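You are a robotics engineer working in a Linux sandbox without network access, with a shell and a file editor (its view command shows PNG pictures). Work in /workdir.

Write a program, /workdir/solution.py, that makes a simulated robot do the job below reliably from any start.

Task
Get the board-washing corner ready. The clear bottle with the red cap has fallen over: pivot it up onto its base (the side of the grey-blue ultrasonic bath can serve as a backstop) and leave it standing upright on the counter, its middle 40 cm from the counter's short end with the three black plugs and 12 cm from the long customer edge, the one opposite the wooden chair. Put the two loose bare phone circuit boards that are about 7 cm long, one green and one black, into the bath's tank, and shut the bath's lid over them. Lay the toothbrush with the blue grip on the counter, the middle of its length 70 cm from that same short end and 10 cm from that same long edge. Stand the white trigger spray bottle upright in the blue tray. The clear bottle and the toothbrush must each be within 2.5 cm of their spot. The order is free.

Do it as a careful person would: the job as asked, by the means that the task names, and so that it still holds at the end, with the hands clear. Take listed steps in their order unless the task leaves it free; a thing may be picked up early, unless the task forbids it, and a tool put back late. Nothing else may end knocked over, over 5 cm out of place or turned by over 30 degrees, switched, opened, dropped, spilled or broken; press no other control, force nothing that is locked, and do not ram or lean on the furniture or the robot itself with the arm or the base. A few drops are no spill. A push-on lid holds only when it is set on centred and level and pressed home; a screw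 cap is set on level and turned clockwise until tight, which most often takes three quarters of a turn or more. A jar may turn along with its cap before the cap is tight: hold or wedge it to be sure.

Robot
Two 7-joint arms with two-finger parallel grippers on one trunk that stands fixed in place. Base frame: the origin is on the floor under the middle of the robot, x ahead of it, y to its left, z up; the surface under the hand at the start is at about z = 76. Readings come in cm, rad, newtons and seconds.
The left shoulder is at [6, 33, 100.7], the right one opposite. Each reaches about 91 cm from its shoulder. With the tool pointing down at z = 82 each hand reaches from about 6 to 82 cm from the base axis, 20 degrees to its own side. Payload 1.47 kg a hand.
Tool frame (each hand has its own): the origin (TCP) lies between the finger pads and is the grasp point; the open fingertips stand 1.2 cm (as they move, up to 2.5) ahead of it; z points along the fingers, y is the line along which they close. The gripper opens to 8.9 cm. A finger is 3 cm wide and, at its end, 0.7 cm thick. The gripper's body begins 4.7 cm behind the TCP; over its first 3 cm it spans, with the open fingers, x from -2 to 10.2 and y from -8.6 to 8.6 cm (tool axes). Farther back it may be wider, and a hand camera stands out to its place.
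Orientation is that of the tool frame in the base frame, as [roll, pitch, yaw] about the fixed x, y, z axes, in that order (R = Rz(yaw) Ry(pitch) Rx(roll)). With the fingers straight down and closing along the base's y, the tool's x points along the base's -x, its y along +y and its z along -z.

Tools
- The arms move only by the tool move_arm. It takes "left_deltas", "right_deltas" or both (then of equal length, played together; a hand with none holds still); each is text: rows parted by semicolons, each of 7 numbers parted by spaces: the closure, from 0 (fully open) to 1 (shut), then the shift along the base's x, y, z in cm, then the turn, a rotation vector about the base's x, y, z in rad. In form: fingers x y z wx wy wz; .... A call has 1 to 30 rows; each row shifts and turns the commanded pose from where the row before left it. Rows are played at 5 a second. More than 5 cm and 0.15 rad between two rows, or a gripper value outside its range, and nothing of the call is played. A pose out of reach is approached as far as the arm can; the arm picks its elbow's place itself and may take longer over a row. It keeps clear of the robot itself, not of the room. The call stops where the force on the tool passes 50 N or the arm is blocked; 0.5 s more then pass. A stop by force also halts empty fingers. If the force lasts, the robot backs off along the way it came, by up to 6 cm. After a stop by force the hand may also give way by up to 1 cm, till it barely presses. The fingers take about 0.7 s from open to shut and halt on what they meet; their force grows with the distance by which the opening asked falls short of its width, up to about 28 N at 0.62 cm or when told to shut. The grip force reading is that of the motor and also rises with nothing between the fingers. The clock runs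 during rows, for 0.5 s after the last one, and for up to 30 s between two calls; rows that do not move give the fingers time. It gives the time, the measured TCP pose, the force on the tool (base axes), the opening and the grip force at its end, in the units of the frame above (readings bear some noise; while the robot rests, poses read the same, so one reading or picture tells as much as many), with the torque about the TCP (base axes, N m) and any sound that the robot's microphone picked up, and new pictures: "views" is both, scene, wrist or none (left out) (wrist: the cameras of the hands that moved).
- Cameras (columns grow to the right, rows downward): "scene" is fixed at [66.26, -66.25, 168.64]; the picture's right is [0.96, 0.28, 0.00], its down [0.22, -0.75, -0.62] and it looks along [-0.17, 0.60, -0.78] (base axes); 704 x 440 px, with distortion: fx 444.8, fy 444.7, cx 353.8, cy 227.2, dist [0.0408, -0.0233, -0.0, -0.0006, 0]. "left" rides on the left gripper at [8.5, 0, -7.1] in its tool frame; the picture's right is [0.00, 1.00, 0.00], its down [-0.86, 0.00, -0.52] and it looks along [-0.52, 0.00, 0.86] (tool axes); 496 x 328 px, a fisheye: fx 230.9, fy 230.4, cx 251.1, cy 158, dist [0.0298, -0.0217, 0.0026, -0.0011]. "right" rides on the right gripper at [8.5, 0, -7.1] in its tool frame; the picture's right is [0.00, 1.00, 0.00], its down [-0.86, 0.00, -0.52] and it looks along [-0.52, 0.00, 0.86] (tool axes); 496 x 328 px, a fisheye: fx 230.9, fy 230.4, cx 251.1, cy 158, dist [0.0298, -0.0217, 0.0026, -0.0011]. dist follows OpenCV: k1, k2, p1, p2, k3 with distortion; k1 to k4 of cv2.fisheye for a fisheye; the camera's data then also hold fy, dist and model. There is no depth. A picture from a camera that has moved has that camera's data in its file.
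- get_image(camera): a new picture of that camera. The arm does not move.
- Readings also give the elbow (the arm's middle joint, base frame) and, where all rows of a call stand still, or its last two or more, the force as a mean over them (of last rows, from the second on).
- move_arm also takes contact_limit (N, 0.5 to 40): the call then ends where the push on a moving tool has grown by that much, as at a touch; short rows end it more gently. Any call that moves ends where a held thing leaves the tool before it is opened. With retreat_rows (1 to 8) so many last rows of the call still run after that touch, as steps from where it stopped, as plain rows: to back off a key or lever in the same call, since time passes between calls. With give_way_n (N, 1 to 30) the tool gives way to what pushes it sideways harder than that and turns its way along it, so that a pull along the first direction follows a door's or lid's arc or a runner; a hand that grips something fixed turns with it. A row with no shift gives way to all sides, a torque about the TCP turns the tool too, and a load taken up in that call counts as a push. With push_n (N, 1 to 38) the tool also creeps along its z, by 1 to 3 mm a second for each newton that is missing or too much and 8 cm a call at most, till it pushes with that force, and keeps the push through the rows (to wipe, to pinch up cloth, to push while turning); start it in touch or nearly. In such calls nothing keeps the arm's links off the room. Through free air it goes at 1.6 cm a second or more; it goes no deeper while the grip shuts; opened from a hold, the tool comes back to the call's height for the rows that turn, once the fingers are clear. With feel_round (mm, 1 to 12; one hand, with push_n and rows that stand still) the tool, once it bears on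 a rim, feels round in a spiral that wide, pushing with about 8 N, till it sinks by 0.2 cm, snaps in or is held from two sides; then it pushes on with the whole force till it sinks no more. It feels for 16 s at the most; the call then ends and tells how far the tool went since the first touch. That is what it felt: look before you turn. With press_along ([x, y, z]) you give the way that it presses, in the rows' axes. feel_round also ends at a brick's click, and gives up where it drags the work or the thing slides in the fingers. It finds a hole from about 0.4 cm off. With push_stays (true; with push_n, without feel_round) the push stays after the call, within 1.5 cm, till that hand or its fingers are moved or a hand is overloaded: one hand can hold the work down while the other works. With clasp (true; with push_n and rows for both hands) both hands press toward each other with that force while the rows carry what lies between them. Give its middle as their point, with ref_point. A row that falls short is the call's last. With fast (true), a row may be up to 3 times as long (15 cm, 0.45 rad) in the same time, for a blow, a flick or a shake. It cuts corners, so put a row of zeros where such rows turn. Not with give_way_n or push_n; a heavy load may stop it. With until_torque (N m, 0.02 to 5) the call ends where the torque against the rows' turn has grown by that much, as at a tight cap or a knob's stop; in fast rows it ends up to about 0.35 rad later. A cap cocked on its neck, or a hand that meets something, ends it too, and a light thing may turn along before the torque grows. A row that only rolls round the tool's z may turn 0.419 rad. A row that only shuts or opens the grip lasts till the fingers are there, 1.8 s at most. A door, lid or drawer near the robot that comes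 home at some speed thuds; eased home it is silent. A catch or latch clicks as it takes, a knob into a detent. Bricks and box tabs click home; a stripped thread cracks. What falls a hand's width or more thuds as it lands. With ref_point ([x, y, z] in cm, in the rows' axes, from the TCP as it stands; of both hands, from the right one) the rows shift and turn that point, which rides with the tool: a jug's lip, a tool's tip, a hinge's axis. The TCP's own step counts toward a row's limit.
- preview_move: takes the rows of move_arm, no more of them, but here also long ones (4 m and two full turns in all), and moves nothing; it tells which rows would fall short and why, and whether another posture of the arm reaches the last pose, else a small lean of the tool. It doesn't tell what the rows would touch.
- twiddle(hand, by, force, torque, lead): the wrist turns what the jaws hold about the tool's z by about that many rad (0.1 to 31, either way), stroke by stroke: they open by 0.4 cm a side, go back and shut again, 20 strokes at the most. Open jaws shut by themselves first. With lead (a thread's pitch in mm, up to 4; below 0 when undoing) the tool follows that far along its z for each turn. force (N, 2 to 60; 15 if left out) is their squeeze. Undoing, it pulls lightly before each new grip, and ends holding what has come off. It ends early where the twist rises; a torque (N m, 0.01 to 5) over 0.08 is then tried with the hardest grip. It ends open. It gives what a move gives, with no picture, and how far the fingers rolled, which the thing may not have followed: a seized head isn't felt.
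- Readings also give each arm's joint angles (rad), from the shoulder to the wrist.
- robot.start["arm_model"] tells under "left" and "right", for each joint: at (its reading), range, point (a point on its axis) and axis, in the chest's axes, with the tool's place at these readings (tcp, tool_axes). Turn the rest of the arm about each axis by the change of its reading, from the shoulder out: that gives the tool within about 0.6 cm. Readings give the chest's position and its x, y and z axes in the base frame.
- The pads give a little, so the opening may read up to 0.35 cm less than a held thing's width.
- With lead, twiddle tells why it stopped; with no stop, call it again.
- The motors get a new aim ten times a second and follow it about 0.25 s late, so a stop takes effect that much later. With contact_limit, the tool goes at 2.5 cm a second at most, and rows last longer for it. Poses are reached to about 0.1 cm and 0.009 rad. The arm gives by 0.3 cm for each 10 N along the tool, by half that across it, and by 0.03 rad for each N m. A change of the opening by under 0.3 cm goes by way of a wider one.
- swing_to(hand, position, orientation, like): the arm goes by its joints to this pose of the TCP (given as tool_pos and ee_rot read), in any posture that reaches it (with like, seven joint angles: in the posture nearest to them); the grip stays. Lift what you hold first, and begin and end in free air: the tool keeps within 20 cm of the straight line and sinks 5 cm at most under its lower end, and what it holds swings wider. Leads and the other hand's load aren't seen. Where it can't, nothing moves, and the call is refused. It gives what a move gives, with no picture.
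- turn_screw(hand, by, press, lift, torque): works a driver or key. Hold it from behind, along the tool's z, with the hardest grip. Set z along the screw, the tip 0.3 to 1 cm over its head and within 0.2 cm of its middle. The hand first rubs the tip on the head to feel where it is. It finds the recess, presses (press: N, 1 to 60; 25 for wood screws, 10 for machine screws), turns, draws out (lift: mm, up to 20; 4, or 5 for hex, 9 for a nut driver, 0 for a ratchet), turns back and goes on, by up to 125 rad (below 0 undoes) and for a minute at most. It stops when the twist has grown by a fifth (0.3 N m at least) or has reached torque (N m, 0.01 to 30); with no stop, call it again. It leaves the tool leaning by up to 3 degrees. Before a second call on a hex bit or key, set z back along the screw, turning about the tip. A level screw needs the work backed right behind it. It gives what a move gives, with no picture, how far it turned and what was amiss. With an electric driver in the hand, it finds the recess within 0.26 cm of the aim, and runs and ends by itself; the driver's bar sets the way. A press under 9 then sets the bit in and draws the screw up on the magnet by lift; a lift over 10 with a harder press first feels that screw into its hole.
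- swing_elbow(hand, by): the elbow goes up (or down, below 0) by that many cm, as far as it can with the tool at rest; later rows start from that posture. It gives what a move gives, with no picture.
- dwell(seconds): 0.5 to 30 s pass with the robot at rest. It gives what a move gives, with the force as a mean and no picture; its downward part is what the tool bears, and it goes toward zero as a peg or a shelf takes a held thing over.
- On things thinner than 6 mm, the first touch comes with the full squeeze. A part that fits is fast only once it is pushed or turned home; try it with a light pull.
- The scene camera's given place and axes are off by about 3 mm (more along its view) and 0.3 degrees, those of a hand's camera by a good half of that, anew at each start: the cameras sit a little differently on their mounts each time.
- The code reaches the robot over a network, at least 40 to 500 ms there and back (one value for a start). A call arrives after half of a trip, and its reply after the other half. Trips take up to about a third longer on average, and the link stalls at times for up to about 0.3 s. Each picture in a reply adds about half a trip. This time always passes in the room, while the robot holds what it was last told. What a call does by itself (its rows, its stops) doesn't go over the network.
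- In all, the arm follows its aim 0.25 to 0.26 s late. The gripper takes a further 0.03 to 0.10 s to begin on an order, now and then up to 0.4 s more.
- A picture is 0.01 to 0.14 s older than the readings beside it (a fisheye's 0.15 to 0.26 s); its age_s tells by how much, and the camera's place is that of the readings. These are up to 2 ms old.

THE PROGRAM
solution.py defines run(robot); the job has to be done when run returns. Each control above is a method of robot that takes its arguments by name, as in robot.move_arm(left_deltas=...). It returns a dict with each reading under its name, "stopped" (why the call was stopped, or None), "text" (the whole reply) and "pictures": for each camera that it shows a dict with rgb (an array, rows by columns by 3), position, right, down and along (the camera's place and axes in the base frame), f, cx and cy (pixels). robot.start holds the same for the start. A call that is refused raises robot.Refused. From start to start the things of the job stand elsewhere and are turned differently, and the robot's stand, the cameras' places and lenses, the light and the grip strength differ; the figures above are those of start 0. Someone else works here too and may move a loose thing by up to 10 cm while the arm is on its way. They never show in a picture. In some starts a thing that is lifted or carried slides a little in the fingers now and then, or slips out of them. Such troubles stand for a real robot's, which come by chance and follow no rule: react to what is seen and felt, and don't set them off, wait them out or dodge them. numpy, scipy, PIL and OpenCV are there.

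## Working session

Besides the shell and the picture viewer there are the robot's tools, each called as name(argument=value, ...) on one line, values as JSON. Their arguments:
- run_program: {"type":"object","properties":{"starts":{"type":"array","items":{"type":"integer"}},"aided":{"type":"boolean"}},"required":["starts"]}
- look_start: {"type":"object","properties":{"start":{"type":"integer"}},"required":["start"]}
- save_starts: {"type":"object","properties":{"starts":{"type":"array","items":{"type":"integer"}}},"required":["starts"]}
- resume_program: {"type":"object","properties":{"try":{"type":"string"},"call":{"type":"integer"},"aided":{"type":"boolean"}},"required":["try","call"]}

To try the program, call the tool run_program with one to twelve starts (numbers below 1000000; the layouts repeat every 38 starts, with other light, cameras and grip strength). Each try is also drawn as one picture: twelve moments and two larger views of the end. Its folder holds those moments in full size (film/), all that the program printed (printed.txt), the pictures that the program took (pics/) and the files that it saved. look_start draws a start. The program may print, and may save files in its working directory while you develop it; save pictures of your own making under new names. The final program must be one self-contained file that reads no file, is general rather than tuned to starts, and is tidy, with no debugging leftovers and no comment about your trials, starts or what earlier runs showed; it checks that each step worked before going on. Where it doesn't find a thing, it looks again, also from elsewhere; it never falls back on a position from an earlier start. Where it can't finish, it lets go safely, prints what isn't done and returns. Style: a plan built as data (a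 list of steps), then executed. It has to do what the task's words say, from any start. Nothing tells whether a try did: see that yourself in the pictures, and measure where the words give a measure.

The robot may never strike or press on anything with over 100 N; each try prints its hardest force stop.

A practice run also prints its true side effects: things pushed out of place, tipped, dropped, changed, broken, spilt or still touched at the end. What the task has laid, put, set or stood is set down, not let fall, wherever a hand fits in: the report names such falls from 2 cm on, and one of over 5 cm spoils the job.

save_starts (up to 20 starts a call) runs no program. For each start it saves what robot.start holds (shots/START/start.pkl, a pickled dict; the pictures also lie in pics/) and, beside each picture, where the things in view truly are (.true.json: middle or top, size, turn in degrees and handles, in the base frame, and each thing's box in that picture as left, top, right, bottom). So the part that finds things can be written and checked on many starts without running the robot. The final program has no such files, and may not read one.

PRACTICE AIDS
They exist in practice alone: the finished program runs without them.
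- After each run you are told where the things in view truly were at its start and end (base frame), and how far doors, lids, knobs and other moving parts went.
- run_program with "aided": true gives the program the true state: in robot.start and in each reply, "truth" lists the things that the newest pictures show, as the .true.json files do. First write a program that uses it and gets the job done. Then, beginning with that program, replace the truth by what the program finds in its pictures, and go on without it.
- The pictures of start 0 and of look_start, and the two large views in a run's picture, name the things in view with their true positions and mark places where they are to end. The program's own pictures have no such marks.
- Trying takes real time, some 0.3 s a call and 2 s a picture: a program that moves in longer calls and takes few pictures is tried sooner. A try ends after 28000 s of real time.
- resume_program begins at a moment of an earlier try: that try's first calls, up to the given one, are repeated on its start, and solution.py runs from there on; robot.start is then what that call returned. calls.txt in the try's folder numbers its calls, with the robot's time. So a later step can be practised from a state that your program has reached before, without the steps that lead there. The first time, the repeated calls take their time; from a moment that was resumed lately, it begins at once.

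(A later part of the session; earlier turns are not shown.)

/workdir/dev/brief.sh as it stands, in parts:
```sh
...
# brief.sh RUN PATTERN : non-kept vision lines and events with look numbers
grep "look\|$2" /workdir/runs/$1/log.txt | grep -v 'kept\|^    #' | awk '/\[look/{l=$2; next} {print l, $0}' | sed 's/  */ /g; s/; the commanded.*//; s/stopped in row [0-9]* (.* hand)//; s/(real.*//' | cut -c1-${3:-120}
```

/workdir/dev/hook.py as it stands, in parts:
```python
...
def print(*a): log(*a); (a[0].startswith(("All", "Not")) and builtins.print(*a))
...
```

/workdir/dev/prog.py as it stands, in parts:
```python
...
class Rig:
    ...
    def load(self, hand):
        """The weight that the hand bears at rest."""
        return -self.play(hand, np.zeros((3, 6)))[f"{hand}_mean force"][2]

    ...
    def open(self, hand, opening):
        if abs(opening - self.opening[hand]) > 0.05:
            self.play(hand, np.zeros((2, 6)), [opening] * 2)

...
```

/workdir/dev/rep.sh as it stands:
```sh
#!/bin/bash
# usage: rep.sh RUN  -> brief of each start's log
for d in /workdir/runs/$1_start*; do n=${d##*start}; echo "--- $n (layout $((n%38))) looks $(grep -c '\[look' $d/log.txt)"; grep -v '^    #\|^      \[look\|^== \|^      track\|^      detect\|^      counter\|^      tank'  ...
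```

run_program(starts=[346,343,344,350,354,356], aided=true)

```text
start 346: the program ran to its end; ended at 1418 s after 511 calls; force stops 2, the hardest at 58 N; side effects: sonic bath tipped; sonic bath was pushed out of place; sonic bath cord was pushed out of place; picture: runs/044_start346/film.png
truly, at the start (base frame, cm): bath fluid bottle middle [57.8, 19.9, 79.2], turned 90.0 degrees; customer side top [52.5, -28.0, 76.0], turned 90.0 degrees; corroded green phone board middle [46.1, 39.2, 76.1], turned -139.0 degrees; ultrasonic tank top [73.5, 20.0, 81.3], turned 90.0 degrees; corroded black phone board middle [55.1, 35.7, 76.1], turned -157.0 degrees; bath lid middle [67.2, 20.0, 91.7], turned to 100.0 degrees (shut 0.0, open 100.0); board brush middle [77.5, -15.0, 76.8], turned 82.0 degrees; alcohol spray middle [45.4, -41.3, 89.5], turned 115.0 degrees; blue parts tray top [60.6, -11.5, 76.3], turned -82.0 degrees; lid middle [48.6, 19.9, 79.1], turned 90.0 degrees; alcohol spray trigger middle [47.0, -44.6, 98.5], turned to -0.0 degrees (shut 0.0, open 20.0); ultrasonic bath plug middle [72.0, 45.9, 87.5], turned 0.0 degrees
truly, at the end (base frame, cm): bath fluid bottle middle [30.3, 11.7, 4.9], turned 118.0 degrees; customer side top [52.5, -28.0, 76.0], turned 90.0 degrees; corroded green phone board middle [71.5, 30.6, 76.1], turned -154.0 degrees; ultrasonic tank top [41.4, 51.4, 81.5], turned 15.0 degrees; corroded black phone board middle [35.5, 57.6, 75.1], turned 13.0 degrees; bath lid middle [39.9, 61.4, 74.8], turned to 100.0 degrees (shut 0.0, open 100.0); board brush middle [77.5, -15.0, 76.8], turned 82.0 degrees; alcohol spray middle [45.4, -41.3, 89.5], turned 115.0 degrees; blue parts tray top [60.6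, -11.5, 76.3], turned -82.0 degrees; alcohol spray trigger middle [47.0, -44.6, 98.5], turned to -0.0 degrees (shut 0.0, open 20.0); ultrasonic bath middle [38.9, 50.3, 81.1], turned 15.0 degrees
truly, parts that move: bath lid turns from 0 (shut) to 100 (open) degrees: 100 at the start, 41.4 to 100 on the way, 100 at the end; alcohol spray trigger turns from 0 (shut) to 20 (open) degrees: -0 at the start, -0 to -0 on the way, -0 at the end; bath start key slides from 0 (shut) to 2 (open) mm: -0 at the start, -0 to -0 on the way, -0 at the end; warmer key slides from 0 (shut) to 2 (open) mm: -0 at the start, -0 to -0 on the way, -0 at the end; tweezer leg turns from 0 (shut) to 3 (open) degrees: -0 at the start, -0 to -0 on the way, -0 at the end
Not done: pivot the bottle up onto its base; put the green board into the tank; stand the bottle on its spot; shut the lid

start 343: the program ran to its end; ended at 314 s after 132 calls; force stops 0; side effects: none; picture: runs/044_start343/film.png
truly, at the start (base frame, cm): bath fluid bottle middle [57.8, 14.9, 79.2], turned 90.0 degrees; customer side top [52.5, -33.0, 76.0], turned 90.0 degrees; corroded green phone board middle [44.3, 25.6, 76.1], turned 96.0 degrees; ultrasonic tank top [73.5, 15.0, 81.3], turned 90.0 degrees; corroded black phone board middle [53.5, 34.1, 76.1], turned 156.0 degrees; bath lid middle [67.2, 15.0, 91.7], turned to 100.0 degrees (shut 0.0, open 100.0); board brush middle [77.5, -20.0, 76.8], turned 82.0 degrees; alcohol spray middle [53.8, -67.0, 89.5], turned -140.0 degrees; blue parts tray top [62.0, -17.0, 76.3], turned 90.0 degrees; lid middle [48.6, 14.9, 79.1], turned 90.0 degrees; blue parts tray middle [62.0, -17.0, 76.8], turned 90.0 degrees
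truly, at the end (base frame, cm): bath fluid bottle middle [52.2, 7.0, 85.9], turned -156.0 degrees; customer side top [52.5, -33.0, 76.0], turned 90.0 degrees; bath lid middle [74.0, 15.0, 86.3], turned to -0.0 degrees (shut 0.0, open 100.0); board brush middle [77.5, -20.0, 76.8], turned 82.0 degrees; alcohol spray middle [53.8, -67.0, 89.5], turned -140.0 degrees; blue parts tray top [62.0, -17.0, 76.3], turned 90.0 degrees; alcohol spray trigger middle [56.6, -64.7, 98.5], turned to -0.0 degrees (shut 0.0, open 20.0)
truly, parts that move: bath lid turns from 0 (shut) to 100 (open) degrees: 100 at the start, -0 to 100 on the way, -0 at the end; alcohol spray trigger turns from 0 (shut) to 20 (open) degrees: -0 at the start, -0 to -0 on the way, -0 at the end; bath start key slides from 0 (shut) to 2 (open) mm: -0 at the start, -0 to -0 on the way, -0 at the end; warmer key slides from 0 (shut) to 2 (open) mm: -0 at the start, -0 to -0 on the way, -0 at the end
All steps are done.

start 344: the program ran to its end; ended at 374 s after 159 calls; force stops 0; side effects: none; picture: runs/044_start344/film.png
truly, at the start (base frame, cm): bath fluid bottle middle [52.8, 14.9, 79.2], turned 90.0 degrees; customer side top [47.5, -33.0, 76.0], turned 90.0 degrees; corroded green phone board middle [44.9, 31.6, 76.1], turned -76.0 degrees; corroded black phone board middle [52.7, 26.3, 76.1], turned -141.0 degrees; bath lid middle [62.2, 15.0, 91.7], turned to 100.0 degrees (shut 0.0, open 100.0); board brush middle [72.5, -20.0, 76.8], turned 82.0 degrees; alcohol spray middle [46.6, -42.6, 89.5], turned -132.0 degrees; blue parts tray top [56.1, -13.3, 76.3], turned 108.0 degrees; lid middle [43.6, 14.9, 79.1], turned 90.0 degrees; alcohol spray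 trigger middle [49.0, -39.9, 98.5], turned to -0.0 degrees (shut 0.0, open 20.0); ultrasonic bath plug middle [67.0, 40.9, 87.5], turned 0.0 degrees; ultrasonic bath middle [68.5, 12.2, 80.9], turned 90.0 degrees; ultrasonic bath cord middle [67.4, 33.7, 78.0]; bath start key middle [71.1, 4.3, 83.1], slid to -0.0 (shut 0.0, open 0.2); blue parts tray middle [56.1, -13.3, 76.8], turned 108.0 degrees
truly, at the end (base frame, cm): bath fluid bottle middle [47.4, 6.9, 85.9], turned 4.0 degrees; customer side top [47.5, -33.0, 76.0], turned 90.0 degrees; bath lid middle [69.0, 15.0, 86.3], turned to -0.0 degrees (shut 0.0, open 100.0); board brush middle [72.5, -20.0, 76.8], turned 82.0 degrees; alcohol spray middle [46.6, -42.6, 89.5], turned -132.0 degrees; blue parts tray top [56.1, -13.3, 76.3], turned 108.0 degrees; alcohol spray trigger middle [49.0, -39.9, 98.5], turned to -0.0 degrees (shut 0.0, open 20.0)
truly, parts that move: bath lid turns from 0 (shut) to 100 (open) degrees: 100 at the start, -0 to 100 on the way, -0 at the end; alcohol spray trigger turns from 0 (shut) to 20 (open) degrees: -0 at the start, -0 to -0 on the way, -0 at the end; bath start key slides from 0 (shut) to 2 (open) mm: -0 at the start, -0 to -0 on the way, -0 at the end; warmer key slides from 0 (shut) to 2 (open) mm: -0 at the start, -0 to -0 on the way, -0 at the end
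All steps are done.

start 350: the program ran to its end; ended at 363 s after 153 calls; force stops 0; side effects: none; picture: runs/044_start350/film.png
truly, at the start (base frame, cm): bath fluid bottle middle [47.8, 19.9, 79.2], turned 90.0 degrees; customer side top [42.5, -28.0, 76.0], turned 90.0 degrees; corroded green phone board middle [33.6, 25.4, 76.1], turned -111.0 degrees; ultrasonic tank top [63.5, 20.0, 81.3], turned 90.0 degrees; corroded black phone board middle [43.7, 28.3, 76.1], turned -156.0 degrees; bath lid middle [57.2, 20.0, 91.7], turned to 100.0 degrees (shut 0.0, open 100.0); board brush middle [67.5, -15.0, 76.8], turned 82.0 degrees; alcohol spray middle [46.1, -39.9, 89.5], turned -173.0 degrees; blue parts tray top [51.7, -20.9, 76.3], turned -81.0 degrees; alcohol spray trigger middle [49.8, -39.4, 98.5], turned to -0.0 degrees (shut 0.0, open 20.0); lid middle [38.6, 19.9, 79.1], turned 90.0 degrees; blue parts tray middle [51.7, -20.9, 76.8], turned -81.0 degrees; black phone battery middle [61.0, -12.5, 76.3], turned 86.0 degrees; blue phone battery middle [61.5, -2.5, 76.3], turned 104.0 degrees; bath start key middle [66.1, 9.3, 83.1], slid to -0.0 (shut 0.0, open 0.2); white phone battery middle [62.5, -20.0, 76.3], turned 98.0 degrees
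truly, at the end (base frame, cm): bath fluid bottle middle [42.4, 12.0, 85.9], turned 5.0 degrees; customer side top [42.5, -28.0, 76.0], turned 90.0 degrees; bath lid middle [63.8, 19.9, 86.3], turned to -0.0 degrees (shut 0.0, open 100.0); board brush middle [67.5, -15.0, 76.8], turned 82.0 degrees; alcohol spray middle [46.1, -39.9, 89.5], turned -173.0 degrees; blue parts tray top [51.7, -20.9, 76.3], turned -81.0 degrees; alcohol spray trigger middle [49.8, -39.4, 98.5], turned to -0.0 degrees (shut 0.0, open 20.0)
truly, parts that move: bath lid turns from 0 (shut) to 100 (open) degrees: 100 at the start, -0 to 100 on the way, -0 at the end; alcohol spray trigger turns from 0 (shut) to 20 (open) degrees: -0 at the start, -0 to -0 on the way, -0 at the end; bath start key slides from 0 (shut) to 2 (open) mm: -0 at the start, -0 to -0 on the way, -0 at the end; warmer key slides from 0 (shut) to 2 (open) mm: -0 at the start, -0 to -0 on the way, -0 at the end
All steps are done.

start 354: the program ran to its end; ended at 2446 s after 925 calls; force stops 0; side effects: none; picture: runs/044_start354/film.png
truly, at the start (base frame, cm): bath fluid bottle middle [57.8, 24.9, 79.2], turned 90.0 degrees; customer side top [52.5, -23.0, 76.0], turned 90.0 degrees; corroded green phone board middle [42.5, 39.9, 76.1], turned 109.0 degrees; ultrasonic tank top [73.5, 25.0, 81.3], turned 90.0 degrees; corroded black phone board middle [62.5, 32.0, 76.1], turned -115.0 degrees; bath lid middle [67.2, 25.0, 91.7], turned to 100.0 degrees (shut 0.0, open 100.0); board brush middle [77.5, -10.0, 76.8], turned 82.0 degrees; alcohol spray middle [58.7, -50.5, 89.5], turned 90.0 degrees; blue parts tray top [62.0, -7.0, 76.3], turned 90.0 degrees; lid middle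 [48.6, 24.9, 79.1], turned 90.0 degrees
truly, at the end (base frame, cm): bath fluid bottle middle [52.2, 16.7, 85.9], turned 30.0 degrees; customer side top [52.5, -23.0, 76.0], turned 90.0 degrees; ultrasonic tank top [73.6, 25.4, 81.3], turned 97.0 degrees; bath lid middle [74.1, 25.5, 86.3], turned to -0.0 degrees (shut 0.0, open 100.0); board brush middle [77.5, -10.0, 76.8], turned 82.0 degrees; alcohol spray middle [58.7, -50.5, 89.5], turned 90.0 degrees; blue parts tray top [62.0, -7.0, 76.3], turned 90.0 degrees; alcohol spray trigger middle [58.7, -54.1, 98.5], turned to -0.0 degrees (shut 0.0, open 20.0)
truly, parts that move: bath lid turns from 0 (shut) to 100 (open) degrees: 100 at the start, -0 to 100 on the way, -0 at the end; alcohol spray trigger turns from 0 (shut) to 20 (open) degrees: -0 at the start, -0 to -0 on the way, -0 at the end; bath start key slides from 0 (shut) to 2 (open) mm: -0 at the start, -0 to -0 on the way, -0 at the end; warmer key slides from 0 (shut) to 2 (open) mm: -0 at the start, -0 to -0 on the way, -0 at the end
All steps are done.

start 356: the program ran to its end; ended at 343 s after 135 calls; force stops 0; side effects: none; picture: runs/044_start356/film.png
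truly, at the start (base frame, cm): bath fluid bottle middle [52.2, 19.9, 79.3], turned 89.0 degrees; customer side top [47.5, -28.0, 76.0], turned 90.0 degrees; corroded green phone board middle [58.5, 21.3, 76.2], turned -104.0 degrees; ultrasonic tank top [68.5, 20.0, 81.3], turned 90.0 degrees; corroded black phone board middle [54.6, 41.5, 76.1], turned -178.0 degrees; bath lid middle [62.2, 20.0, 91.7], turned to 100.0 degrees (shut 0.0, open 100.0); board brush middle [72.5, -15.0, 76.8], turned 82.0 degrees; alcohol spray middle [43.6, -46.2, 89.5], turned 80.0 degrees; blue parts tray top [55.3, -12.4, 76.3], turned 74.0 degrees; lid middle [43.1, 20.0, 78.8], turned 89.0 degrees; ultrasonic bath plug middle [67.0, 45.9, 87.5], turned 0.0 degrees; blue parts tray middle [55.3, -12.4, 76.8], turned 74.0 degrees; alcohol spray trigger middle [42.9, -49.8, 98.5], turned to -0.0 degrees (shut 0.0, open 20.0); ultrasonic bath middle [68.5, 17.3, 80.9], turned 90.0 degrees
truly, at the end (base frame, cm): bath fluid bottle middle [47.2, 11.3, 85.9], turned -158.0 degrees; customer side top [47.5, -28.0, 76.0], turned 90.0 degrees; bath lid middle [69.0, 20.0, 86.3], turned to -0.0 degrees (shut 0.0, open 100.0); board brush middle [72.5, -15.0, 76.8], turned 82.0 degrees; alcohol spray middle [43.6, -46.2, 89.5], turned 80.0 degrees; blue parts tray top [55.3, -12.4, 76.3], turned 74.0 degrees; alcohol spray trigger middle [42.9, -49.8, 98.5], turned to -0.0 degrees (shut 0.0, open 20.0)
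truly, parts that move: bath lid turns from 0 (shut) to 100 (open) degrees: 100 at the start, -0 to 100 on the way, -0 at the end; alcohol spray trigger turns from 0 (shut) to 20 (open) degrees: -0 at the start, -0 to -0 on the way, -0 at the end; bath start key slides from 0 (shut) to 2 (open) mm: -0 at the start, -0 to -0 on the way, -0 at the end; warmer key slides from 0 (shut) to 2 (open) mm: -0 at the start, -0 to -0 on the way, -0 at the end
All steps are done.
```

```bash
cd /workdir; dev/rep.sh 044 | cut -c1-170 | head -120
```

```text
--- 343 (layout 1) looks 21
  INJECT green board on black board [-2.3 -0.1  0. ]
put the green board into the tank if it lies free: injected drop
All steps are done.
--- 344 (layout 2) looks 26
put the green board into the tank if it lies free: the fingers did not get hold of the green board
  INJECT green board on black board [-2.3  1.2  0. ]
put the green board into the tank if it lies free: injected drop
put the green board into the tank if it lies free: no free way to handle the green board was found
put the black board into the tank if it lies free: no free way to handle the black board was found
All steps are done.
--- 346 (layout 4) looks 124
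  INJECT green board on black board [0.1 0.7 0. ]
put the green board into the tank if it lies free: the left arm : the held thing left the tool
put the green board into the tank if it lies free: the left arm : the held thing left the tool
put the green board into the tank if it lies free: no free way to handle the green board was found
put the green board into the tank: the left arm : the held thing left the tool
put the green board into the tank: the left arm : the held thing left the tool
put the green board into the tank: the left arm : the force on the tool passed its limit at 58 N (the readings are from after the stop)
put the green board into the tank: the fingers did not get hold of the green board
put the green board into the tank: the fingers did not get hold of the green board
stand the bottle on its spot: the bottle is not to be seen
shut the lid: a board is still outside the tank
put the green board into the tank if it lies free: no free way to handle the green board was found
pivot the bottle up onto its base: the bottle is not to be seen
stand the bottle clear of the boards: the bottle is not to be seen
put the green board into the tank: the fingers did not get hold of the green board
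put the green board into the tank: the fingers did not get hold of the green board
put the green board into the tank: the fingers did not get hold of the green board
put the green board into the tank: the fingers did not get hold of the green board
put the green board into the tank: the fingers did not get hold of the green board
stand the bottle on its spot: the bottle is not to be seen
shut the lid: a board is still outside the tank
put the green board into the tank if it lies free: the left arm : the held thing left the tool
put the green board into the tank if it lies free: no free way to handle the green board was found
pivot the bottle up onto its base: the bottle is not to be seen
stand the bottle clear of the boards: the bottle is not to be seen
put the green board into the tank: the left arm : the force on the tool passed its limit at 50 N (the readings are from after the stop)
stand the bottle on its spot: the bottle is not to be seen
shut the lid: a board is still outside the tank
Not done: pivot the bottle up onto its base; put the green board into the tank; stand the bottle on its spot; shut the lid
      1       track green board m0.00 sh0.86 d0.63 [71.14 30.51 76.  ] 52 err [-0.86  0.11  0.  ] -155 BAD 0.5s
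--- 350 (layout 8) looks 23
  INJECT green board on black board [ 0.7 -2.3  0. ]
put the green board into the tank if it lies free: injected drop
put the green board into the tank if it lies free: no free way to handle the green board was found
All steps are done.
--- 354 (layout 12) looks 113
  INJECT green board on black board [-0.4 -2.9  0. ]
put the green board into the tank if it lies free: the left arm fell short of its pose
put the green board into the tank if it lies free: the green board met something before it was down
put the green board into the tank if it lies free: the green board met something before it was down
put the green board into the tank if it lies free: the green board met something before it was down
put the green board into the tank if it lies free: the green board met something before it was down
put the green board into the tank if it lies free: the green board met something before it was down
put the black board into the tank if it lies free: no free way to handle the black board was found
put the green board into the tank: the green board met something before it was down
put the green board into the tank: the fingers did not get hold of the green board
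put the green board into the tank: the green board met something before it was down
put the green board into the tank: the green board met something before it was down
put the green board into the tank: the green board met something before it was down
put the black board into the tank: the black board met something before it was down
put the black board into the tank: the black board met something before it was down
put the black board into the tank: the black board met something before it was down
put the black board into the tank: the black board met something before it was down
put the black board into the tank: the black board met something before it was down
shut the lid: a board is still outside the tank
put the green board into the tank if it lies free: the green board met something before it was down
put the green board into the tank if it lies free: the green board met something before it was down
put the green board into the tank if it lies free: the green board met something before it was down
put the green board into the tank if it lies free: the green board met something before it was down
put the green board into the tank if it lies free: the green board met something before it was down
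put the green board into the tank if it lies free: the green board met something before it was down
put the black board into the tank if it lies free: the black board met something before it was down
put the black board into the tank if it lies free: the black board met something before it was down
put the black board into the tank if it lies free: the black board met something before it was down
put the black board into the tank if it lies free: the black board met something before it was down
put the black board into the tank if it lies free: the black board met something before it was down
put the black board into the tank if it lies free: the black board met something before it was down
put the green board into the tank: the green board met something before it was down
put the black board into the tank: the black board met something before it was down
All steps are done.
--- 356 (layout 14) looks 21
put the green board into the tank if it lies free: the green board is not in sight yet
All steps are done.
```

View /workdir/runs/044_start346/film.png

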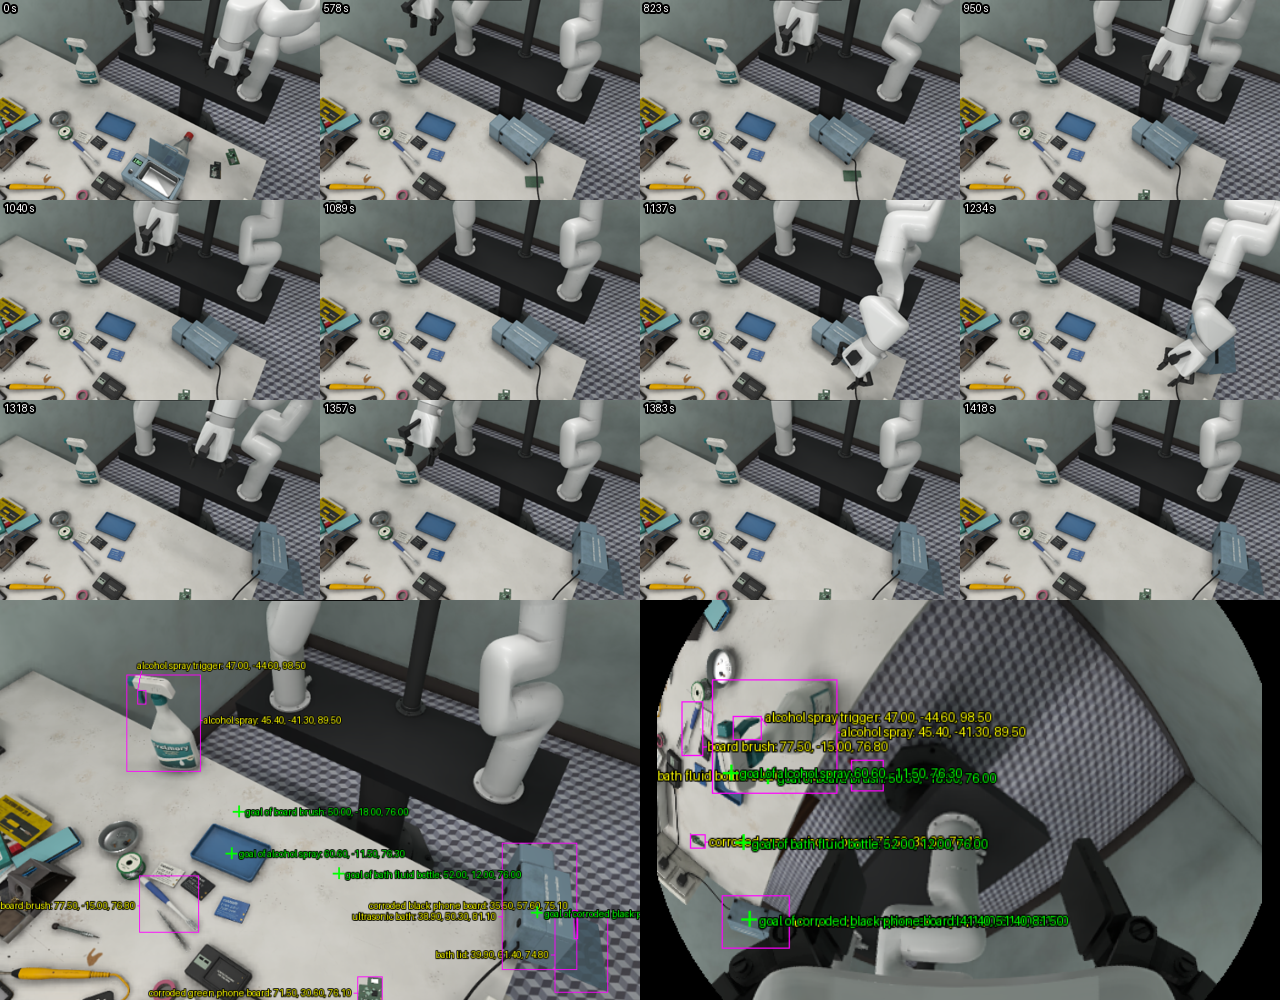

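```bash
cd /workdir && n=$(grep -n "58 N" runs/044_start346/log.txt | head -1 | cut -d: -f1); sed -n "$((n-75)),$((n+3))p" runs/044_start346/log.txt | grep -v "track tray\|track sprayer\|track brush\|detect sprayer\|detect brush" | sed 's/; the commanded.*//' | cut -c1-215
```

```text
      track bath kept [73.7 20.1 76. ] 2 err [0.2 0.1 0. ] 2 stale 0.1s
      track bottle kept [55.34 16.19 76.  ] 0 err [0.14 0.59 0.  ] 0 0.0s
      track green board m0.26 sh1.00 d0.46 [58.26 35.61 76.  ] 123 err [ 0.06 -0.29  0.  ] -0 0.8s
    #118 preview every row is in reach
    #119 mo l t259 [57.74, 35.3, 86.35] F [-0.8, 0.1, 0.4] q [-1.   0.6  1.1  2.  -0.6  1.  -2.2] w 8.62 lim   
    #120 mo l t263 [57.84, 35.26, 78.37] F [-0.4, -0.3, -0.9] q [-0.9  0.7  0.9  2.  -0.8  0.8 -2.1] w 8.62 lim 3  
    #121 mo l t265 [57.71, 35.29, 77.34] F [0.5, -0.2, 0.4] q [-0.9  0.7  0.9  2.  -0.8  0.8 -2.1] w 8.62 lim 3 TOUCH 
    #122 mo l t267 [57.79, 35.26, 77.85] F [0.22, 1.21, 4.43] q [-0.9  0.7  0.9  2.  -0.8  0.8 -2.1] w 7.23 lim   
    #123 mo l t270 [57.68, 35.28, 89.58] F [0.9, -0.8, -0.1] q [-1.1  0.5  1.1  1.9 -0.5  1.1 -2.3] w 7.23 lim   
    #124 mo l t274 [55.15, 31.62, 89.66] F [0.0, -0.1, 0.0] q [-0.9  0.2  1.   2.1 -0.2  0.9 -1. ] w 6.43 lim  stopped in row 14 (left hand): the held thing left the tool
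    #125 mo l t276 [55.13, 31.69, 89.64] F [0.06, -0.1, 0.1] q [-0.9  0.2  1.   2.1 -0.2  0.9 -1. ] w 6.02 lim   
    #126 mo l t277 [55.13, 31.69, 89.64] F [0.2, -0.02, -0.1] q [-0.9  0.2  1.   2.1 -0.2  0.9 -1. ] w 8.49 lim   
    #127 mo l t278 [55.13, 31.68, 94.59] F [0.6, -0.2, -1.1] q [-1.   0.1  1.   2.  -0.1  1.  -1.1] w 8.49 lim   
put the green board into the tank: the left arm stopped in row 14 (left hand): the held thing left the tool
== put the green board into the tank (real 432 s)
    #128 mo l t280 [55.13, 31.68, 94.59] F [-0.04, 0.07, 0.26] q [-1.   0.1  1.   2.  -0.1  1.  -1.1] w 8.87 lim   
    #129 mo l t282 [49.96, 32.25, 114.08] F [0.2, 0.5, -0.4] q [-1.  -0.7  0.7  2.1  0.6  1.2 -0.4] w 8.87 lim   
    #130 mo l t284 [49.96, 32.24, 114.05] F [-0.12, -0.17, -0.14] q [-1.  -0.7  0.7  2.1  0.6  1.2 -0.4] w 8.87 lim   
      [look 17]
      track bath kept [73.7 20.1 76. ] 2 err [0.2 0.1 0. ] 2 stale 0.1s
      track bottle m0.16 sh1.00 d0.66 [55.46 15.95 76.  ] 0 err [0.26 0.35 0.  ] 0 0.0s
      detect green board m0.29 sh1.00 d0.77 [57.07 32.76 76.  ] -150 err [0.17 0.16 0.  ] 0 1.1s
    #131 mo l t286 [49.93, 32.22, 114.05] F [0.06, -0.12, 0.29] q [-1.  -0.7  0.7  2.1  0.6  1.2 -0.4] w 8.62 lim   
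    #132 mo l t291 [56.72, 33.35, 86.18] F [-0.2, -0.3, -0.7] q [-2.  -0.9  1.7  2.   1.   1.2  1.4] w 8.62 lim   
    #133 mo l t292 [56.72, 33.35, 86.21] F [-0.06, 0.06, -0.05] q [-2.  -0.9  1.7  2.   1.   1.2  1.4] w 8.62 lim   
      [look 18]
      track bath kept [73.7 20.1 76. ] 2 err [0.2 0.1 0. ] 2 stale 0.0s
      track bottle kept [55.46 15.95 76.  ] 0 err [0.26 0.35 0.  ] 0 0.0s
      track green board m0.28 sh1.00 d0.46 [56.91 32.52 76.  ] -150 err [ 0.01 -0.08  0.  ] 0 0.5s
    #134 preview every row is in reach
    #135 mo l t294 [56.56, 33.03, 86.42] F [0.7, 0.0, 0.8] q [-2.  -0.9  1.7  2.   1.   1.2  1.4] w 8.62 lim   
    #136 mo l t298 [56.64, 33.1, 78.41] F [-0.5, 0.6, 0.2] q [-2.  -1.   1.9  2.   1.1  1.1  1.4] w 8.62 lim 3  
    #137 mo l t300 [56.75, 32.99, 77.67] F [-1.2, 0.4, 6.2] q [-2.  -1.   1.9  2.   1.1  1.1  1.4] w 7.67 lim 3 TOUCH 
    #138 mo l t303 [56.68, 32.94, 77.85] F [-0.87, -0.12, 5.19] q [-2.  -1.   1.9  2.   1.1  1.1  1.4] w 7.19 lim   
    #139 mo l t306 [56.55, 33.07, 89.55] F [-0.3, 0.4, -0.8] q [-1.9 -0.9  1.6  1.9  0.9  1.3  1.5] w 7.19 lim   
    #140 mo l t309 [65.61, 36.22, 89.76] F [0.9, 0.6, -1.3] q [-2.3 -0.8  2.   1.6  0.8  1.2  0.3] w 7.19 lim   
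    #141 mo l t311 [71.07, 31.03, 89.77] F [-0.1, -0.6, -0.3] q [-2.5 -0.9  2.   1.3  0.8  1.3  0.4] w 7.19 lim   
    #142 mo l t312 [72.71, 25.98, 89.83] F [-1.0, -0.5, 0.1] q [-2.4 -1.   2.1  1.2  0.8  1.3  0.2] w 6.49 lim  stopped in row 5 (left hand): the held thing left the tool
    #143 mo l t314 [72.65, 26.2, 89.87] F [-0.02, 0.11, 0.02] q [-2.4 -1.   2.1  1.2  0.8  1.3  0.2] w 5.98 lim   
    #144 mo l t316 [72.65, 26.2, 89.87] F [0.02, -0.22, 0.01] q [-2.4 -1.   2.1  1.2  0.8  1.3  0.2] w 8.55 lim   
    #145 mo l t317 [72.62, 26.29, 94.83] F [-0.8, -0.2, 0.2] q [-2.5 -0.9  2.1  1.1  0.8  1.4  0.2] w 8.55 lim   
put the green board into the tank: the left arm stopped in row 5 (left hand): the held thing left the tool
== put the green board into the tank (real 483 s)
    #146 mo l t320 [57.88, 27.73, 113.85] F [-0.3, 0.0, 0.9] q [-1.9 -0.4  1.6  1.4  0.5  1.6  0.3] w 8.55 lim   
    #147 sw l t323 [57.53, 26.05, 113.99] F [-0.6, 0.1, -0.3] q [ 0.1 -0.1  0.   1.8 -0.1  1.1  0.2] w 8.55 lim   
    #148 mo l t324 [57.53, 26.04, 114.0] F [0.03, 0.18, 0.32] q [ 0.1 -0.1  0.   1.8 -0.1  1.1  0.2] w 8.9 lim   
    #149 mo l t326 [58.88, 25.86, 114.02] F [1.1, 0.9, -0.5] q [ 0.1 -0.2  0.   2.  -0.1  0.7  0.2] w 8.9 lim   
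    #150 mo l t327 [58.89, 25.85, 114.02] F [-0.01, -0.01, 0.1] q [ 0.1 -0.2  0.   2.  -0.1  0.8  0.2] w 8.9 lim   
      [look 19]
      track bath kept [73.7 20.1 76. ] 2 err [0.2 0.1 0. ] 2 stale 0.1s
      track bottle kept [55.46 15.95 76.  ] 0 err [0.26 0.35 0.  ] 0 0.0s
      detect green board m0.22 sh1.00 d0.89 [80.35 35.32 76.  ] -175 err [0.25 0.32 0.  ] 2 1.0s
    #151 mo l t330 [58.88, 25.84, 114.02] F [-0.03, 0.21, 0.21] q [ 0.1 -0.2  0.   2.  -0.1  0.7  0.2] w 5.96 lim   
    #152 mo l t333 [79.48, 35.31, 86.92] F [-1.0, 0.3, 0.1] q [-0.   0.8 -0.   1.2  0.   0.9  0.1] w 5.96 lim   
    #153 mo l t334 [79.47, 35.29, 86.92] F [0.24, 0.03, -0.09] q [-0.   0.8 -0.   1.2  0.   0.9  0.1] w 5.96 lim   
      [look 20]
      track bath kept [73.7 20.1 76. ] 2 err [0.2 0.1 0. ] 2 stale 0.2s
      track bottle kept [55.46 15.95 76.  ] 0 err [0.26 0.35 0.  ] 0 0.0s
      track green board m0.24 sh1.00 d0.46 [80.11 35.   76.  ] -177 err [ 0.01 -0.    0.  ] -0 0.3s
    #154 preview every row is in reach
    #155 mo l t336 [81.7, 35.09, 87.27] F [1.0, 1.0, -0.2] q [-0.   1.  -0.   0.9  0.   1.   0. ] w 5.96 lim   
    #156 mo l t340 [81.62, 35.02, 79.49] F [0.0, 0.1, -0.8] q [-0.   1.1 -0.   1.   0.   0.8  0. ] w 5.96 lim 3  
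    #157 mo l t342 [81.68, 35.08, 78.53] F [0.2, -0.9, 1.1] q [-0.   1.1 -0.   1.   0.   0.8  0. ] w 5.96 lim 3 TOUCH 
    #158 mo l t345 [81.57, 35.09, 78.73] F [0.7, -1.73, 2.29] q [-0.   1.1 -0.   1.   0.   0.8  0. ] w 4.45 lim   
    #159 mo l t346 [81.54, 35.1, 79.41] F [0.5, -0.3, 0.0] q [-0.   1.  -0.   1.   0.   0.8  0. ] w 4.45 lim   
    #160 mo l t350 [60.25, 36.09, 83.02] F [5.4, 1.6, 1.5] q [-0.6  0.4  0.5  2.1  0.1  0.6 -1.2] w 4.45 lim  stopped in row 15 (left hand): the force on the tool passed its limit at 58 N (the readings are from afte
    #161 mo l t352 [60.32, 36.08, 83.05] F [4.29, 1.66, 1.95] q [-0.6  0.4  0.5  2.1  0.1  0.6 -1.2] w 4.45 lim   ['stops so far: 1, the hardest at 58 N']
    #162 mo l t353 [60.36, 36.13, 83.08] F [4.6, 1.6, 1.2] q [-0.6  0.4  0.5  2.1  0.1  0.6 -1.2] w 4.45 lim 3.5 TOUCH ['stops so far: 1, the hardest at 58 N']
    #163 mo l t354 [60.36, 36.13, 83.1] F [4.0, 1.3, -0.1] q [-0.6  0.4  0.5  2.1  0.1  0.6 -1.2] w 4.39 lim 1.5 TOUCH ['stops so far: 1, the hardest at 58 N']
```

```bash
cd /workdir && n=$(grep -n "met something before" runs/044_start354/log.txt | head -1 | cut -d: -f1); sed -n "1,$((n+2))p" runs/044_start354/log.txt | grep -v "track tray\|track sprayer\|track brush\|detect sprayer\|detect brush\|detect tray" | sed 's/; the commanded.*//' | cut -c1-215 | tail -70
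```

```text
      track black board None 0.5s
      detect black board None 2.0s
== put the green board into the tank if it lies free (real 82 s)
    #10 sw r t51 [25.95, -60.04, 117.94] F [0.0, 0.1, -0.3] q [-0.9 -0.4  0.   1.8  0.   1.7 -0.1] w 8.89 lim   
    #11 mo l t53 [26.02, 60.01, 118.01] F [-0.03, -0.04, -0.14] q [-0.9 -0.4 -0.   1.8 -0.   1.7 -0. ] w 8.61 lim   
    #12 mo l t56 [43.15, 39.95, 86.28] F [0.0, 0.3, -0.3] q [-0.6 -0.2  0.4  2.5  0.1  0.8  0. ] w 8.61 lim   
    #13 mo l t58 [43.15, 39.97, 86.31] F [-0.05, -0.02, -0.09] q [-0.6 -0.2  0.4  2.5  0.1  0.8  0. ] w 8.61 lim   
      [look 4]
      track bath kept [72.9 24.5 76. ] 3 err [-0.6 -0.5  0. ] 3 stale 0.0s
      track bottle m0.18 sh0.98 d0.64 [67.95 24.79 79.2 ] 179 err [0.3  0.31 0.1 ] -1 0.3s
      track green board m0.24 sh1.00 d0.46 [42.72 39.8  76.  ] 109 err [ 0.22 -0.1   0.  ] -0 0.5s
      track black board None 0.5s
      detect black board None 1.5s
    #14 preview every row is in reach
    #15 mo l t63 [43.33, 40.04, 86.41] F [0.2, -0.5, 0.1] q [-0.6 -0.2  0.4  2.5  0.1  0.8  0.1] w 8.61 lim   
    #16 mo l t67 [43.23, 40.08, 78.37] F [0.2, 0.4, 0.2] q [-0.6  0.1  0.4  2.6 -0.1  0.5  0.2] w 8.61 lim 3  
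    #17 mo l t70 [43.34, 40.04, 77.37] F [0.6, -0.2, -0.4] q [-0.6  0.1  0.4  2.6 -0.1  0.5  0.2] w 8.61 lim 3 TOUCH 
    #18 mo l t72 [43.38, 40.03, 77.84] F [0.21, -0.29, 4.18] q [-0.6  0.1  0.4  2.6 -0.1  0.5  0.2] w 7.19 lim   
  INJECT green board on black board [-0.4 -2.9  0. ]
    #19 mo l t77 [63.53, 29.26, 86.45] F [1.1, 2.6, 21.4] q [-0.3  0.5  0.5  1.8 -0.3  0.9  0.6] w 7.19 lim   
    #20 mo l t79 [63.24, 29.24, 85.84] F [-1.11, 1.71, 15.99] q [-0.3  0.5  0.4  1.8 -0.3  0.9  0.6] w 7.19 lim   
    #21 mo l t83 [52.86, 34.74, 82.52] F [-0.5, 0.3, -0.3] q [-0.5  0.2  0.4  2.2 -0.2  0.7  0.4] w 7.19 lim   
    #22 mo l t86 [52.78, 34.62, 77.87] F [-1.2, 0.8, 1.5] q [-0.5  0.3  0.4  2.2 -0.2  0.6  0.5] w 7.19 lim 1.5 TOUCH 
    #23 mo l t88 [52.78, 34.63, 77.85] F [-0.12, 0.28, 0.21] q [-0.5  0.4  0.4  2.2 -0.3  0.6  0.5] w 8.52 lim   
    #24 mo l t90 [52.73, 34.57, 82.85] F [-0.9, -0.4, 0.1] q [-0.5  0.2  0.5  2.2 -0.2  0.7  0.4] w 8.52 lim   
put the green board into the tank if it lies free: the left arm fell short of its pose
== put the green board into the tank if it lies free (real 141 s)
    #25 mo l t91 [52.73, 34.58, 82.84] F [-0.07, 0.36, -0.01] q [-0.5  0.2  0.5  2.2 -0.2  0.7  0.4] w 8.86 lim   
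    #26 mo l t94 [47.2, 34.57, 114.01] F [-0.7, -0.7, -0.5] q [-0.4 -0.6  0.3  2.2  0.2  1.1 -0.2] w 8.86 lim   
    #27 mo l t95 [47.22, 34.58, 113.97] F [0.19, -0.16, -0.22] q [-0.4 -0.6  0.3  2.2  0.2  1.1 -0.2] w 8.86 lim   
      [look 5]
      track bath m0.09 sh1.00 d1.81 [74.3 25.6 76. ] 8 err [0.7 0.1 0. ] 1 stale 0.5s
      track bottle kept [67.95 24.79 79.2 ] 179 err [1.   0.31 0.1 ] -1 0.0s
      detect green board m0.29 sh1.00 d0.77 [52.12 34.28 76.  ] 109 err [ 0.22 -0.02  0.  ] -0 1.2s
      track black board m0.07 sh1.00 d0.80 [62.64 31.96 76.  ] -116 err [ 0.14 -0.04  0.  ] -1 0.5s
    #28 mo l t100 [47.22, 34.58, 113.97] F [0.34, -0.09, 0.01] q [-0.4 -0.6  0.3  2.2  0.2  1.1 -0.2] w 8.6 lim   
    #29 mo l t105 [51.55, 34.01, 86.3] F [0.1, -0.1, 0.5] q [-0.   0.1 -0.   2.3  0.   0.8 -2.8] w 8.6 lim   
    #30 mo l t107 [51.55, 34.01, 86.33] F [0.1, 0.14, -0.03] q [-0.   0.1 -0.   2.3  0.   0.8 -2.8] w 8.6 lim   
      [look 6]
      track bath m0.10 sh1.00 d1.81 [74.3 25.6 76. ] 8 err [0.7 0.1 0. ] 1 stale 0.2s
      track bottle m0.26 sh0.98 d0.43 [67.25 25.31 79.2 ] -179 err [ 0.3 -0.   0.1] 2 0.2s
      track green board m0.26 sh1.00 d0.46 [51.88 34.28 76.  ] 109 err [-0.02 -0.02  0.  ] -0 0.5s
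      track black board m0.09 sh1.00 d0.65 [62.32 32.04 76.  ] -116 err [-0.18  0.04  0.  ] -1 0.5s
    #31 preview every row is in reach
    #32 mo l t110 [51.26, 34.08, 86.38] F [-0.4, 0.1, -0.7] q [-0.   0.1 -0.   2.3 -0.   0.8 -2.8] w 8.6 lim   
    #33 mo l t115 [51.31, 34.16, 78.44] F [0.5, -0.5, 0.4] q [-0.   0.3 -0.   2.3  0.   0.6 -2.8] w 8.6 lim 3  
    #34 mo l t117 [51.51, 33.96, 77.64] F [-0.7, 0.7, 7.0] q [-0.   0.3 -0.   2.3  0.   0.6 -2.8] w 7.81 lim 3 TOUCH 
    #35 mo l t120 [51.41, 34.05, 77.85] F [-0.34, 0.42, 3.12] q [-0.   0.3 -0.   2.3  0.   0.6 -2.8] w 7.2 lim   
    #36 mo l t123 [51.16, 34.16, 89.52] F [0.1, -0.1, -0.7] q [-0.   0.   0.   2.2  0.   0.9 -2.8] w 7.2 lim   
    #37 mo l t129 [52.68, 31.43, 89.83] F [-0.6, -0.3, -0.4] q [ 0.1  0.  -0.   2.2 -0.   0.8  0.2] w 7.2 lim   
    #38 mo l t132 [55.6, 39.33, 89.71] F [1.0, -0.7, -0.9] q [-0.   0.1 -0.1  2.1  0.   0.8  0.8] w 7.2 lim   
    #39 mo l t134 [64.2, 40.8, 89.8] F [0.6, 0.9, -0.3] q [-0.   0.4 -0.1  1.7  0.1  1.   0.8] w 7.2 lim   
    #40 mo l t136 [70.47, 36.03, 89.97] F [0.1, -0.3, -0.6] q [ 0.   0.6 -0.1  1.4  0.1  1.1  0.9] w 7.2 lim   
    #41 mo l t138 [75.35, 25.75, 89.68] F [-0.4, -0.5, -0.3] q [ 0.1  0.8  0.1  1.1 -0.1  1.1  0.3] w 7.2 lim   
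    #42 mo l t139 [75.34, 25.77, 89.69] F [0.08, 0.09, 0.11] q [ 0.1  0.8  0.1  1.1 -0.1  1.1  0.3] w 7.2 lim   
      [look 7]
      track bath m0.05 sh0.66 d0.51 [74.2 25.5 76. ] 8 err [0.6 0.  0. ] 1 stale 0.5s
      track black board None 0.5s
      detect black board None 2.1s
    #43 mo l t144 [75.4, 25.71, 89.16] F [0.3, -0.3, 0.9] q [ 0.1  0.8  0.1  1.1 -0.1  1.1  0.3] w 7.2 lim 3.5 TOUCH 
    #44 mo l t146 [75.39, 25.72, 89.15] F [-0.15, 0.15, 0.8] q [ 0.1  0.8  0.1  1.1 -0.1  1.1  0.3] w 7.2 lim   
    #45 mo l t153 [57.14, 39.74, 91.85] F [0.1, 0.1, -0.6] q [-0.   0.2 -0.1  2.   0.   0.9  0.8] w 7.2 lim   
    #46 mo l t159 [57.03, 39.59, 78.52] F [-1.2, 0.8, -0.4] q [-0.   0.4 -0.1  2.1  0.1  0.6  0.8] w 7.2 lim 3.5  
    #47 mo l t161 [57.18, 39.53, 78.05] F [0.4, 0.8, 0.0] q [-0.   0.4 -0.1  2.1  0.1  0.6  0.8] w 7.2 lim 3.5 TOUCH 
    #48 mo l t162 [57.18, 39.53, 78.05] F [0.1, -0.6, 1.2] q [-0.   0.4 -0.1  2.1  0.1  0.6  0.8] w 7.2 lim 1.5 TOUCH 
    #49 mo l t163 [57.17, 39.53, 78.05] F [0.28, -0.01, -0.06] q [-0.   0.4 -0.1  2.1  0.1  0.6  0.8] w 8.52 lim   
    #50 mo l t165 [57.11, 39.48, 83.03] F [1.1, 0.4, 0.9] q [-0.   0.3 -0.1  2.1  0.1  0.7  0.8] w 8.52 lim   
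put the green board into the tank if it lies free: the green board met something before it was down
== put the green board into the tank if it lies free (real 244 s)
    #51 mo l t166 [57.12, 39.48, 83.04] F [-0.08, 0.14, -0.15] q [-0.   0.3 -0.1  2.1  0.1  0.7  0.8] w 8.89 lim   
```

```bash
cd /workdir && python3 - <<'E'
import pickle,numpy as np
from PIL import Image, ImageDraw
def L(r,n): return pickle.load(open(f'runs/{r}/look{n:02d}.pkl','rb'))
for n in (4,5,7,10,20,60,100,108):
    d=L('044_start354',n); print(n,[ (k,{a:b for a,b in v.items() if a not in('box','name','size')}) for k,v in d['truth'].items() if k in('bath lid','ultrasonic tank')])
items=[('044_start346',19,'left'),('044_start346',20,'left'),('044_start346',21,'left'),('044_start354',7,'left'),('044_start354',7,'scene'),('044_start346',20,'scene')]
W=Image.new('RGB',(496*3,328*2))
for i,(r,n,c) in enumerate(items):
    p=L(r,n)['pictures']; im=Image.fromarray(np.uint8(p.get(c,list(p.values())[0])['rgb'])).resize((496,328)); ImageDraw.Draw(im).text((3,3),f'{r} {n}',fill='yellow'); W.paste(im,(496*(i%3),328*(i//3)))
W.save('v/a.png')
E
```

```text
4 [('bath lid', {'centre': [67.2, 25.0, 91.7], 'handles': [[64.6, 25.0, 94.4]], 'moves': 'turns', 'axis': [0.0, -1.0, 0.0], 'pivot': [68.3, 25.0, 86.1], 'now': 100.0, 'shut_open': [0.0, 100.0]})]
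5 [('bath lid', {'centre': [69.0, 24.9, 91.8], 'handles': [[67.3, 24.7, 95.1]], 'moves': 'turns', 'axis': [0.12, -0.99, 0.0], 'pivot': [68.5, 24.9, 86.1], 'now': 83.4, 'shut_open': [0.0, 100.0]})]
7 [('bath lid', {'centre': [68.7, 24.9, 91.8], 'handles': [[66.9, 24.7, 95.1]], 'moves': 'turns', 'axis': [0.12, -0.99, 0.0], 'pivot': [68.5, 24.9, 86.1], 'now': 86.0, 'shut_open': [0.0, 100.0]})]
10 [('bath lid', {'centre': [68.6, 24.9, 91.8], 'handles': [[66.7, 24.6, 95.0]], 'moves': 'turns', 'axis': [0.12, -0.99, 0.0], 'pivot': [68.5, 24.8, 86.1], 'now': 87.4, 'shut_open': [0.0, 100.0]})]
20 [('bath lid', {'centre': [68.5, 24.9, 91.8], 'handles': [[66.6, 24.6, 95.0]], 'moves': 'turns', 'axis': [0.12, -0.99, 0.0], 'pivot': [68.5, 24.8, 86.1], 'now': 87.8, 'shut_open': [0.0, 100.0]})]
60 [('bath lid', {'centre': [68.6, 24.8, 91.8], 'handles': [[66.7, 24.6, 95.0]], 'moves': 'turns', 'axis': [0.12, -0.99, 0.0], 'pivot': [68.5, 24.8, 86.1], 'now': 87.2, 'shut_open': [0.0, 100.0]})]
100 [('bath lid', {'centre': [68.6, 24.8, 91.8], 'handles': [[66.7, 24.6, 95.0]], 'moves': 'turns', 'axis': [0.12, -0.99, 0.0], 'pivot': [68.5, 24.8, 86.1], 'now': 87.0, 'shut_open': [0.0, 100.0]})]
108 [('bath lid', {'centre': [68.4, 24.8, 91.8], 'handles': [[66.4, 24.6, 95.0]], 'moves': 'turns', 'axis': [0.12, -0.99, 0.0], 'pivot': [68.5, 24.8, 86.1], 'now': 88.9, 'shut_open': [0.0, 100.0]})]
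```

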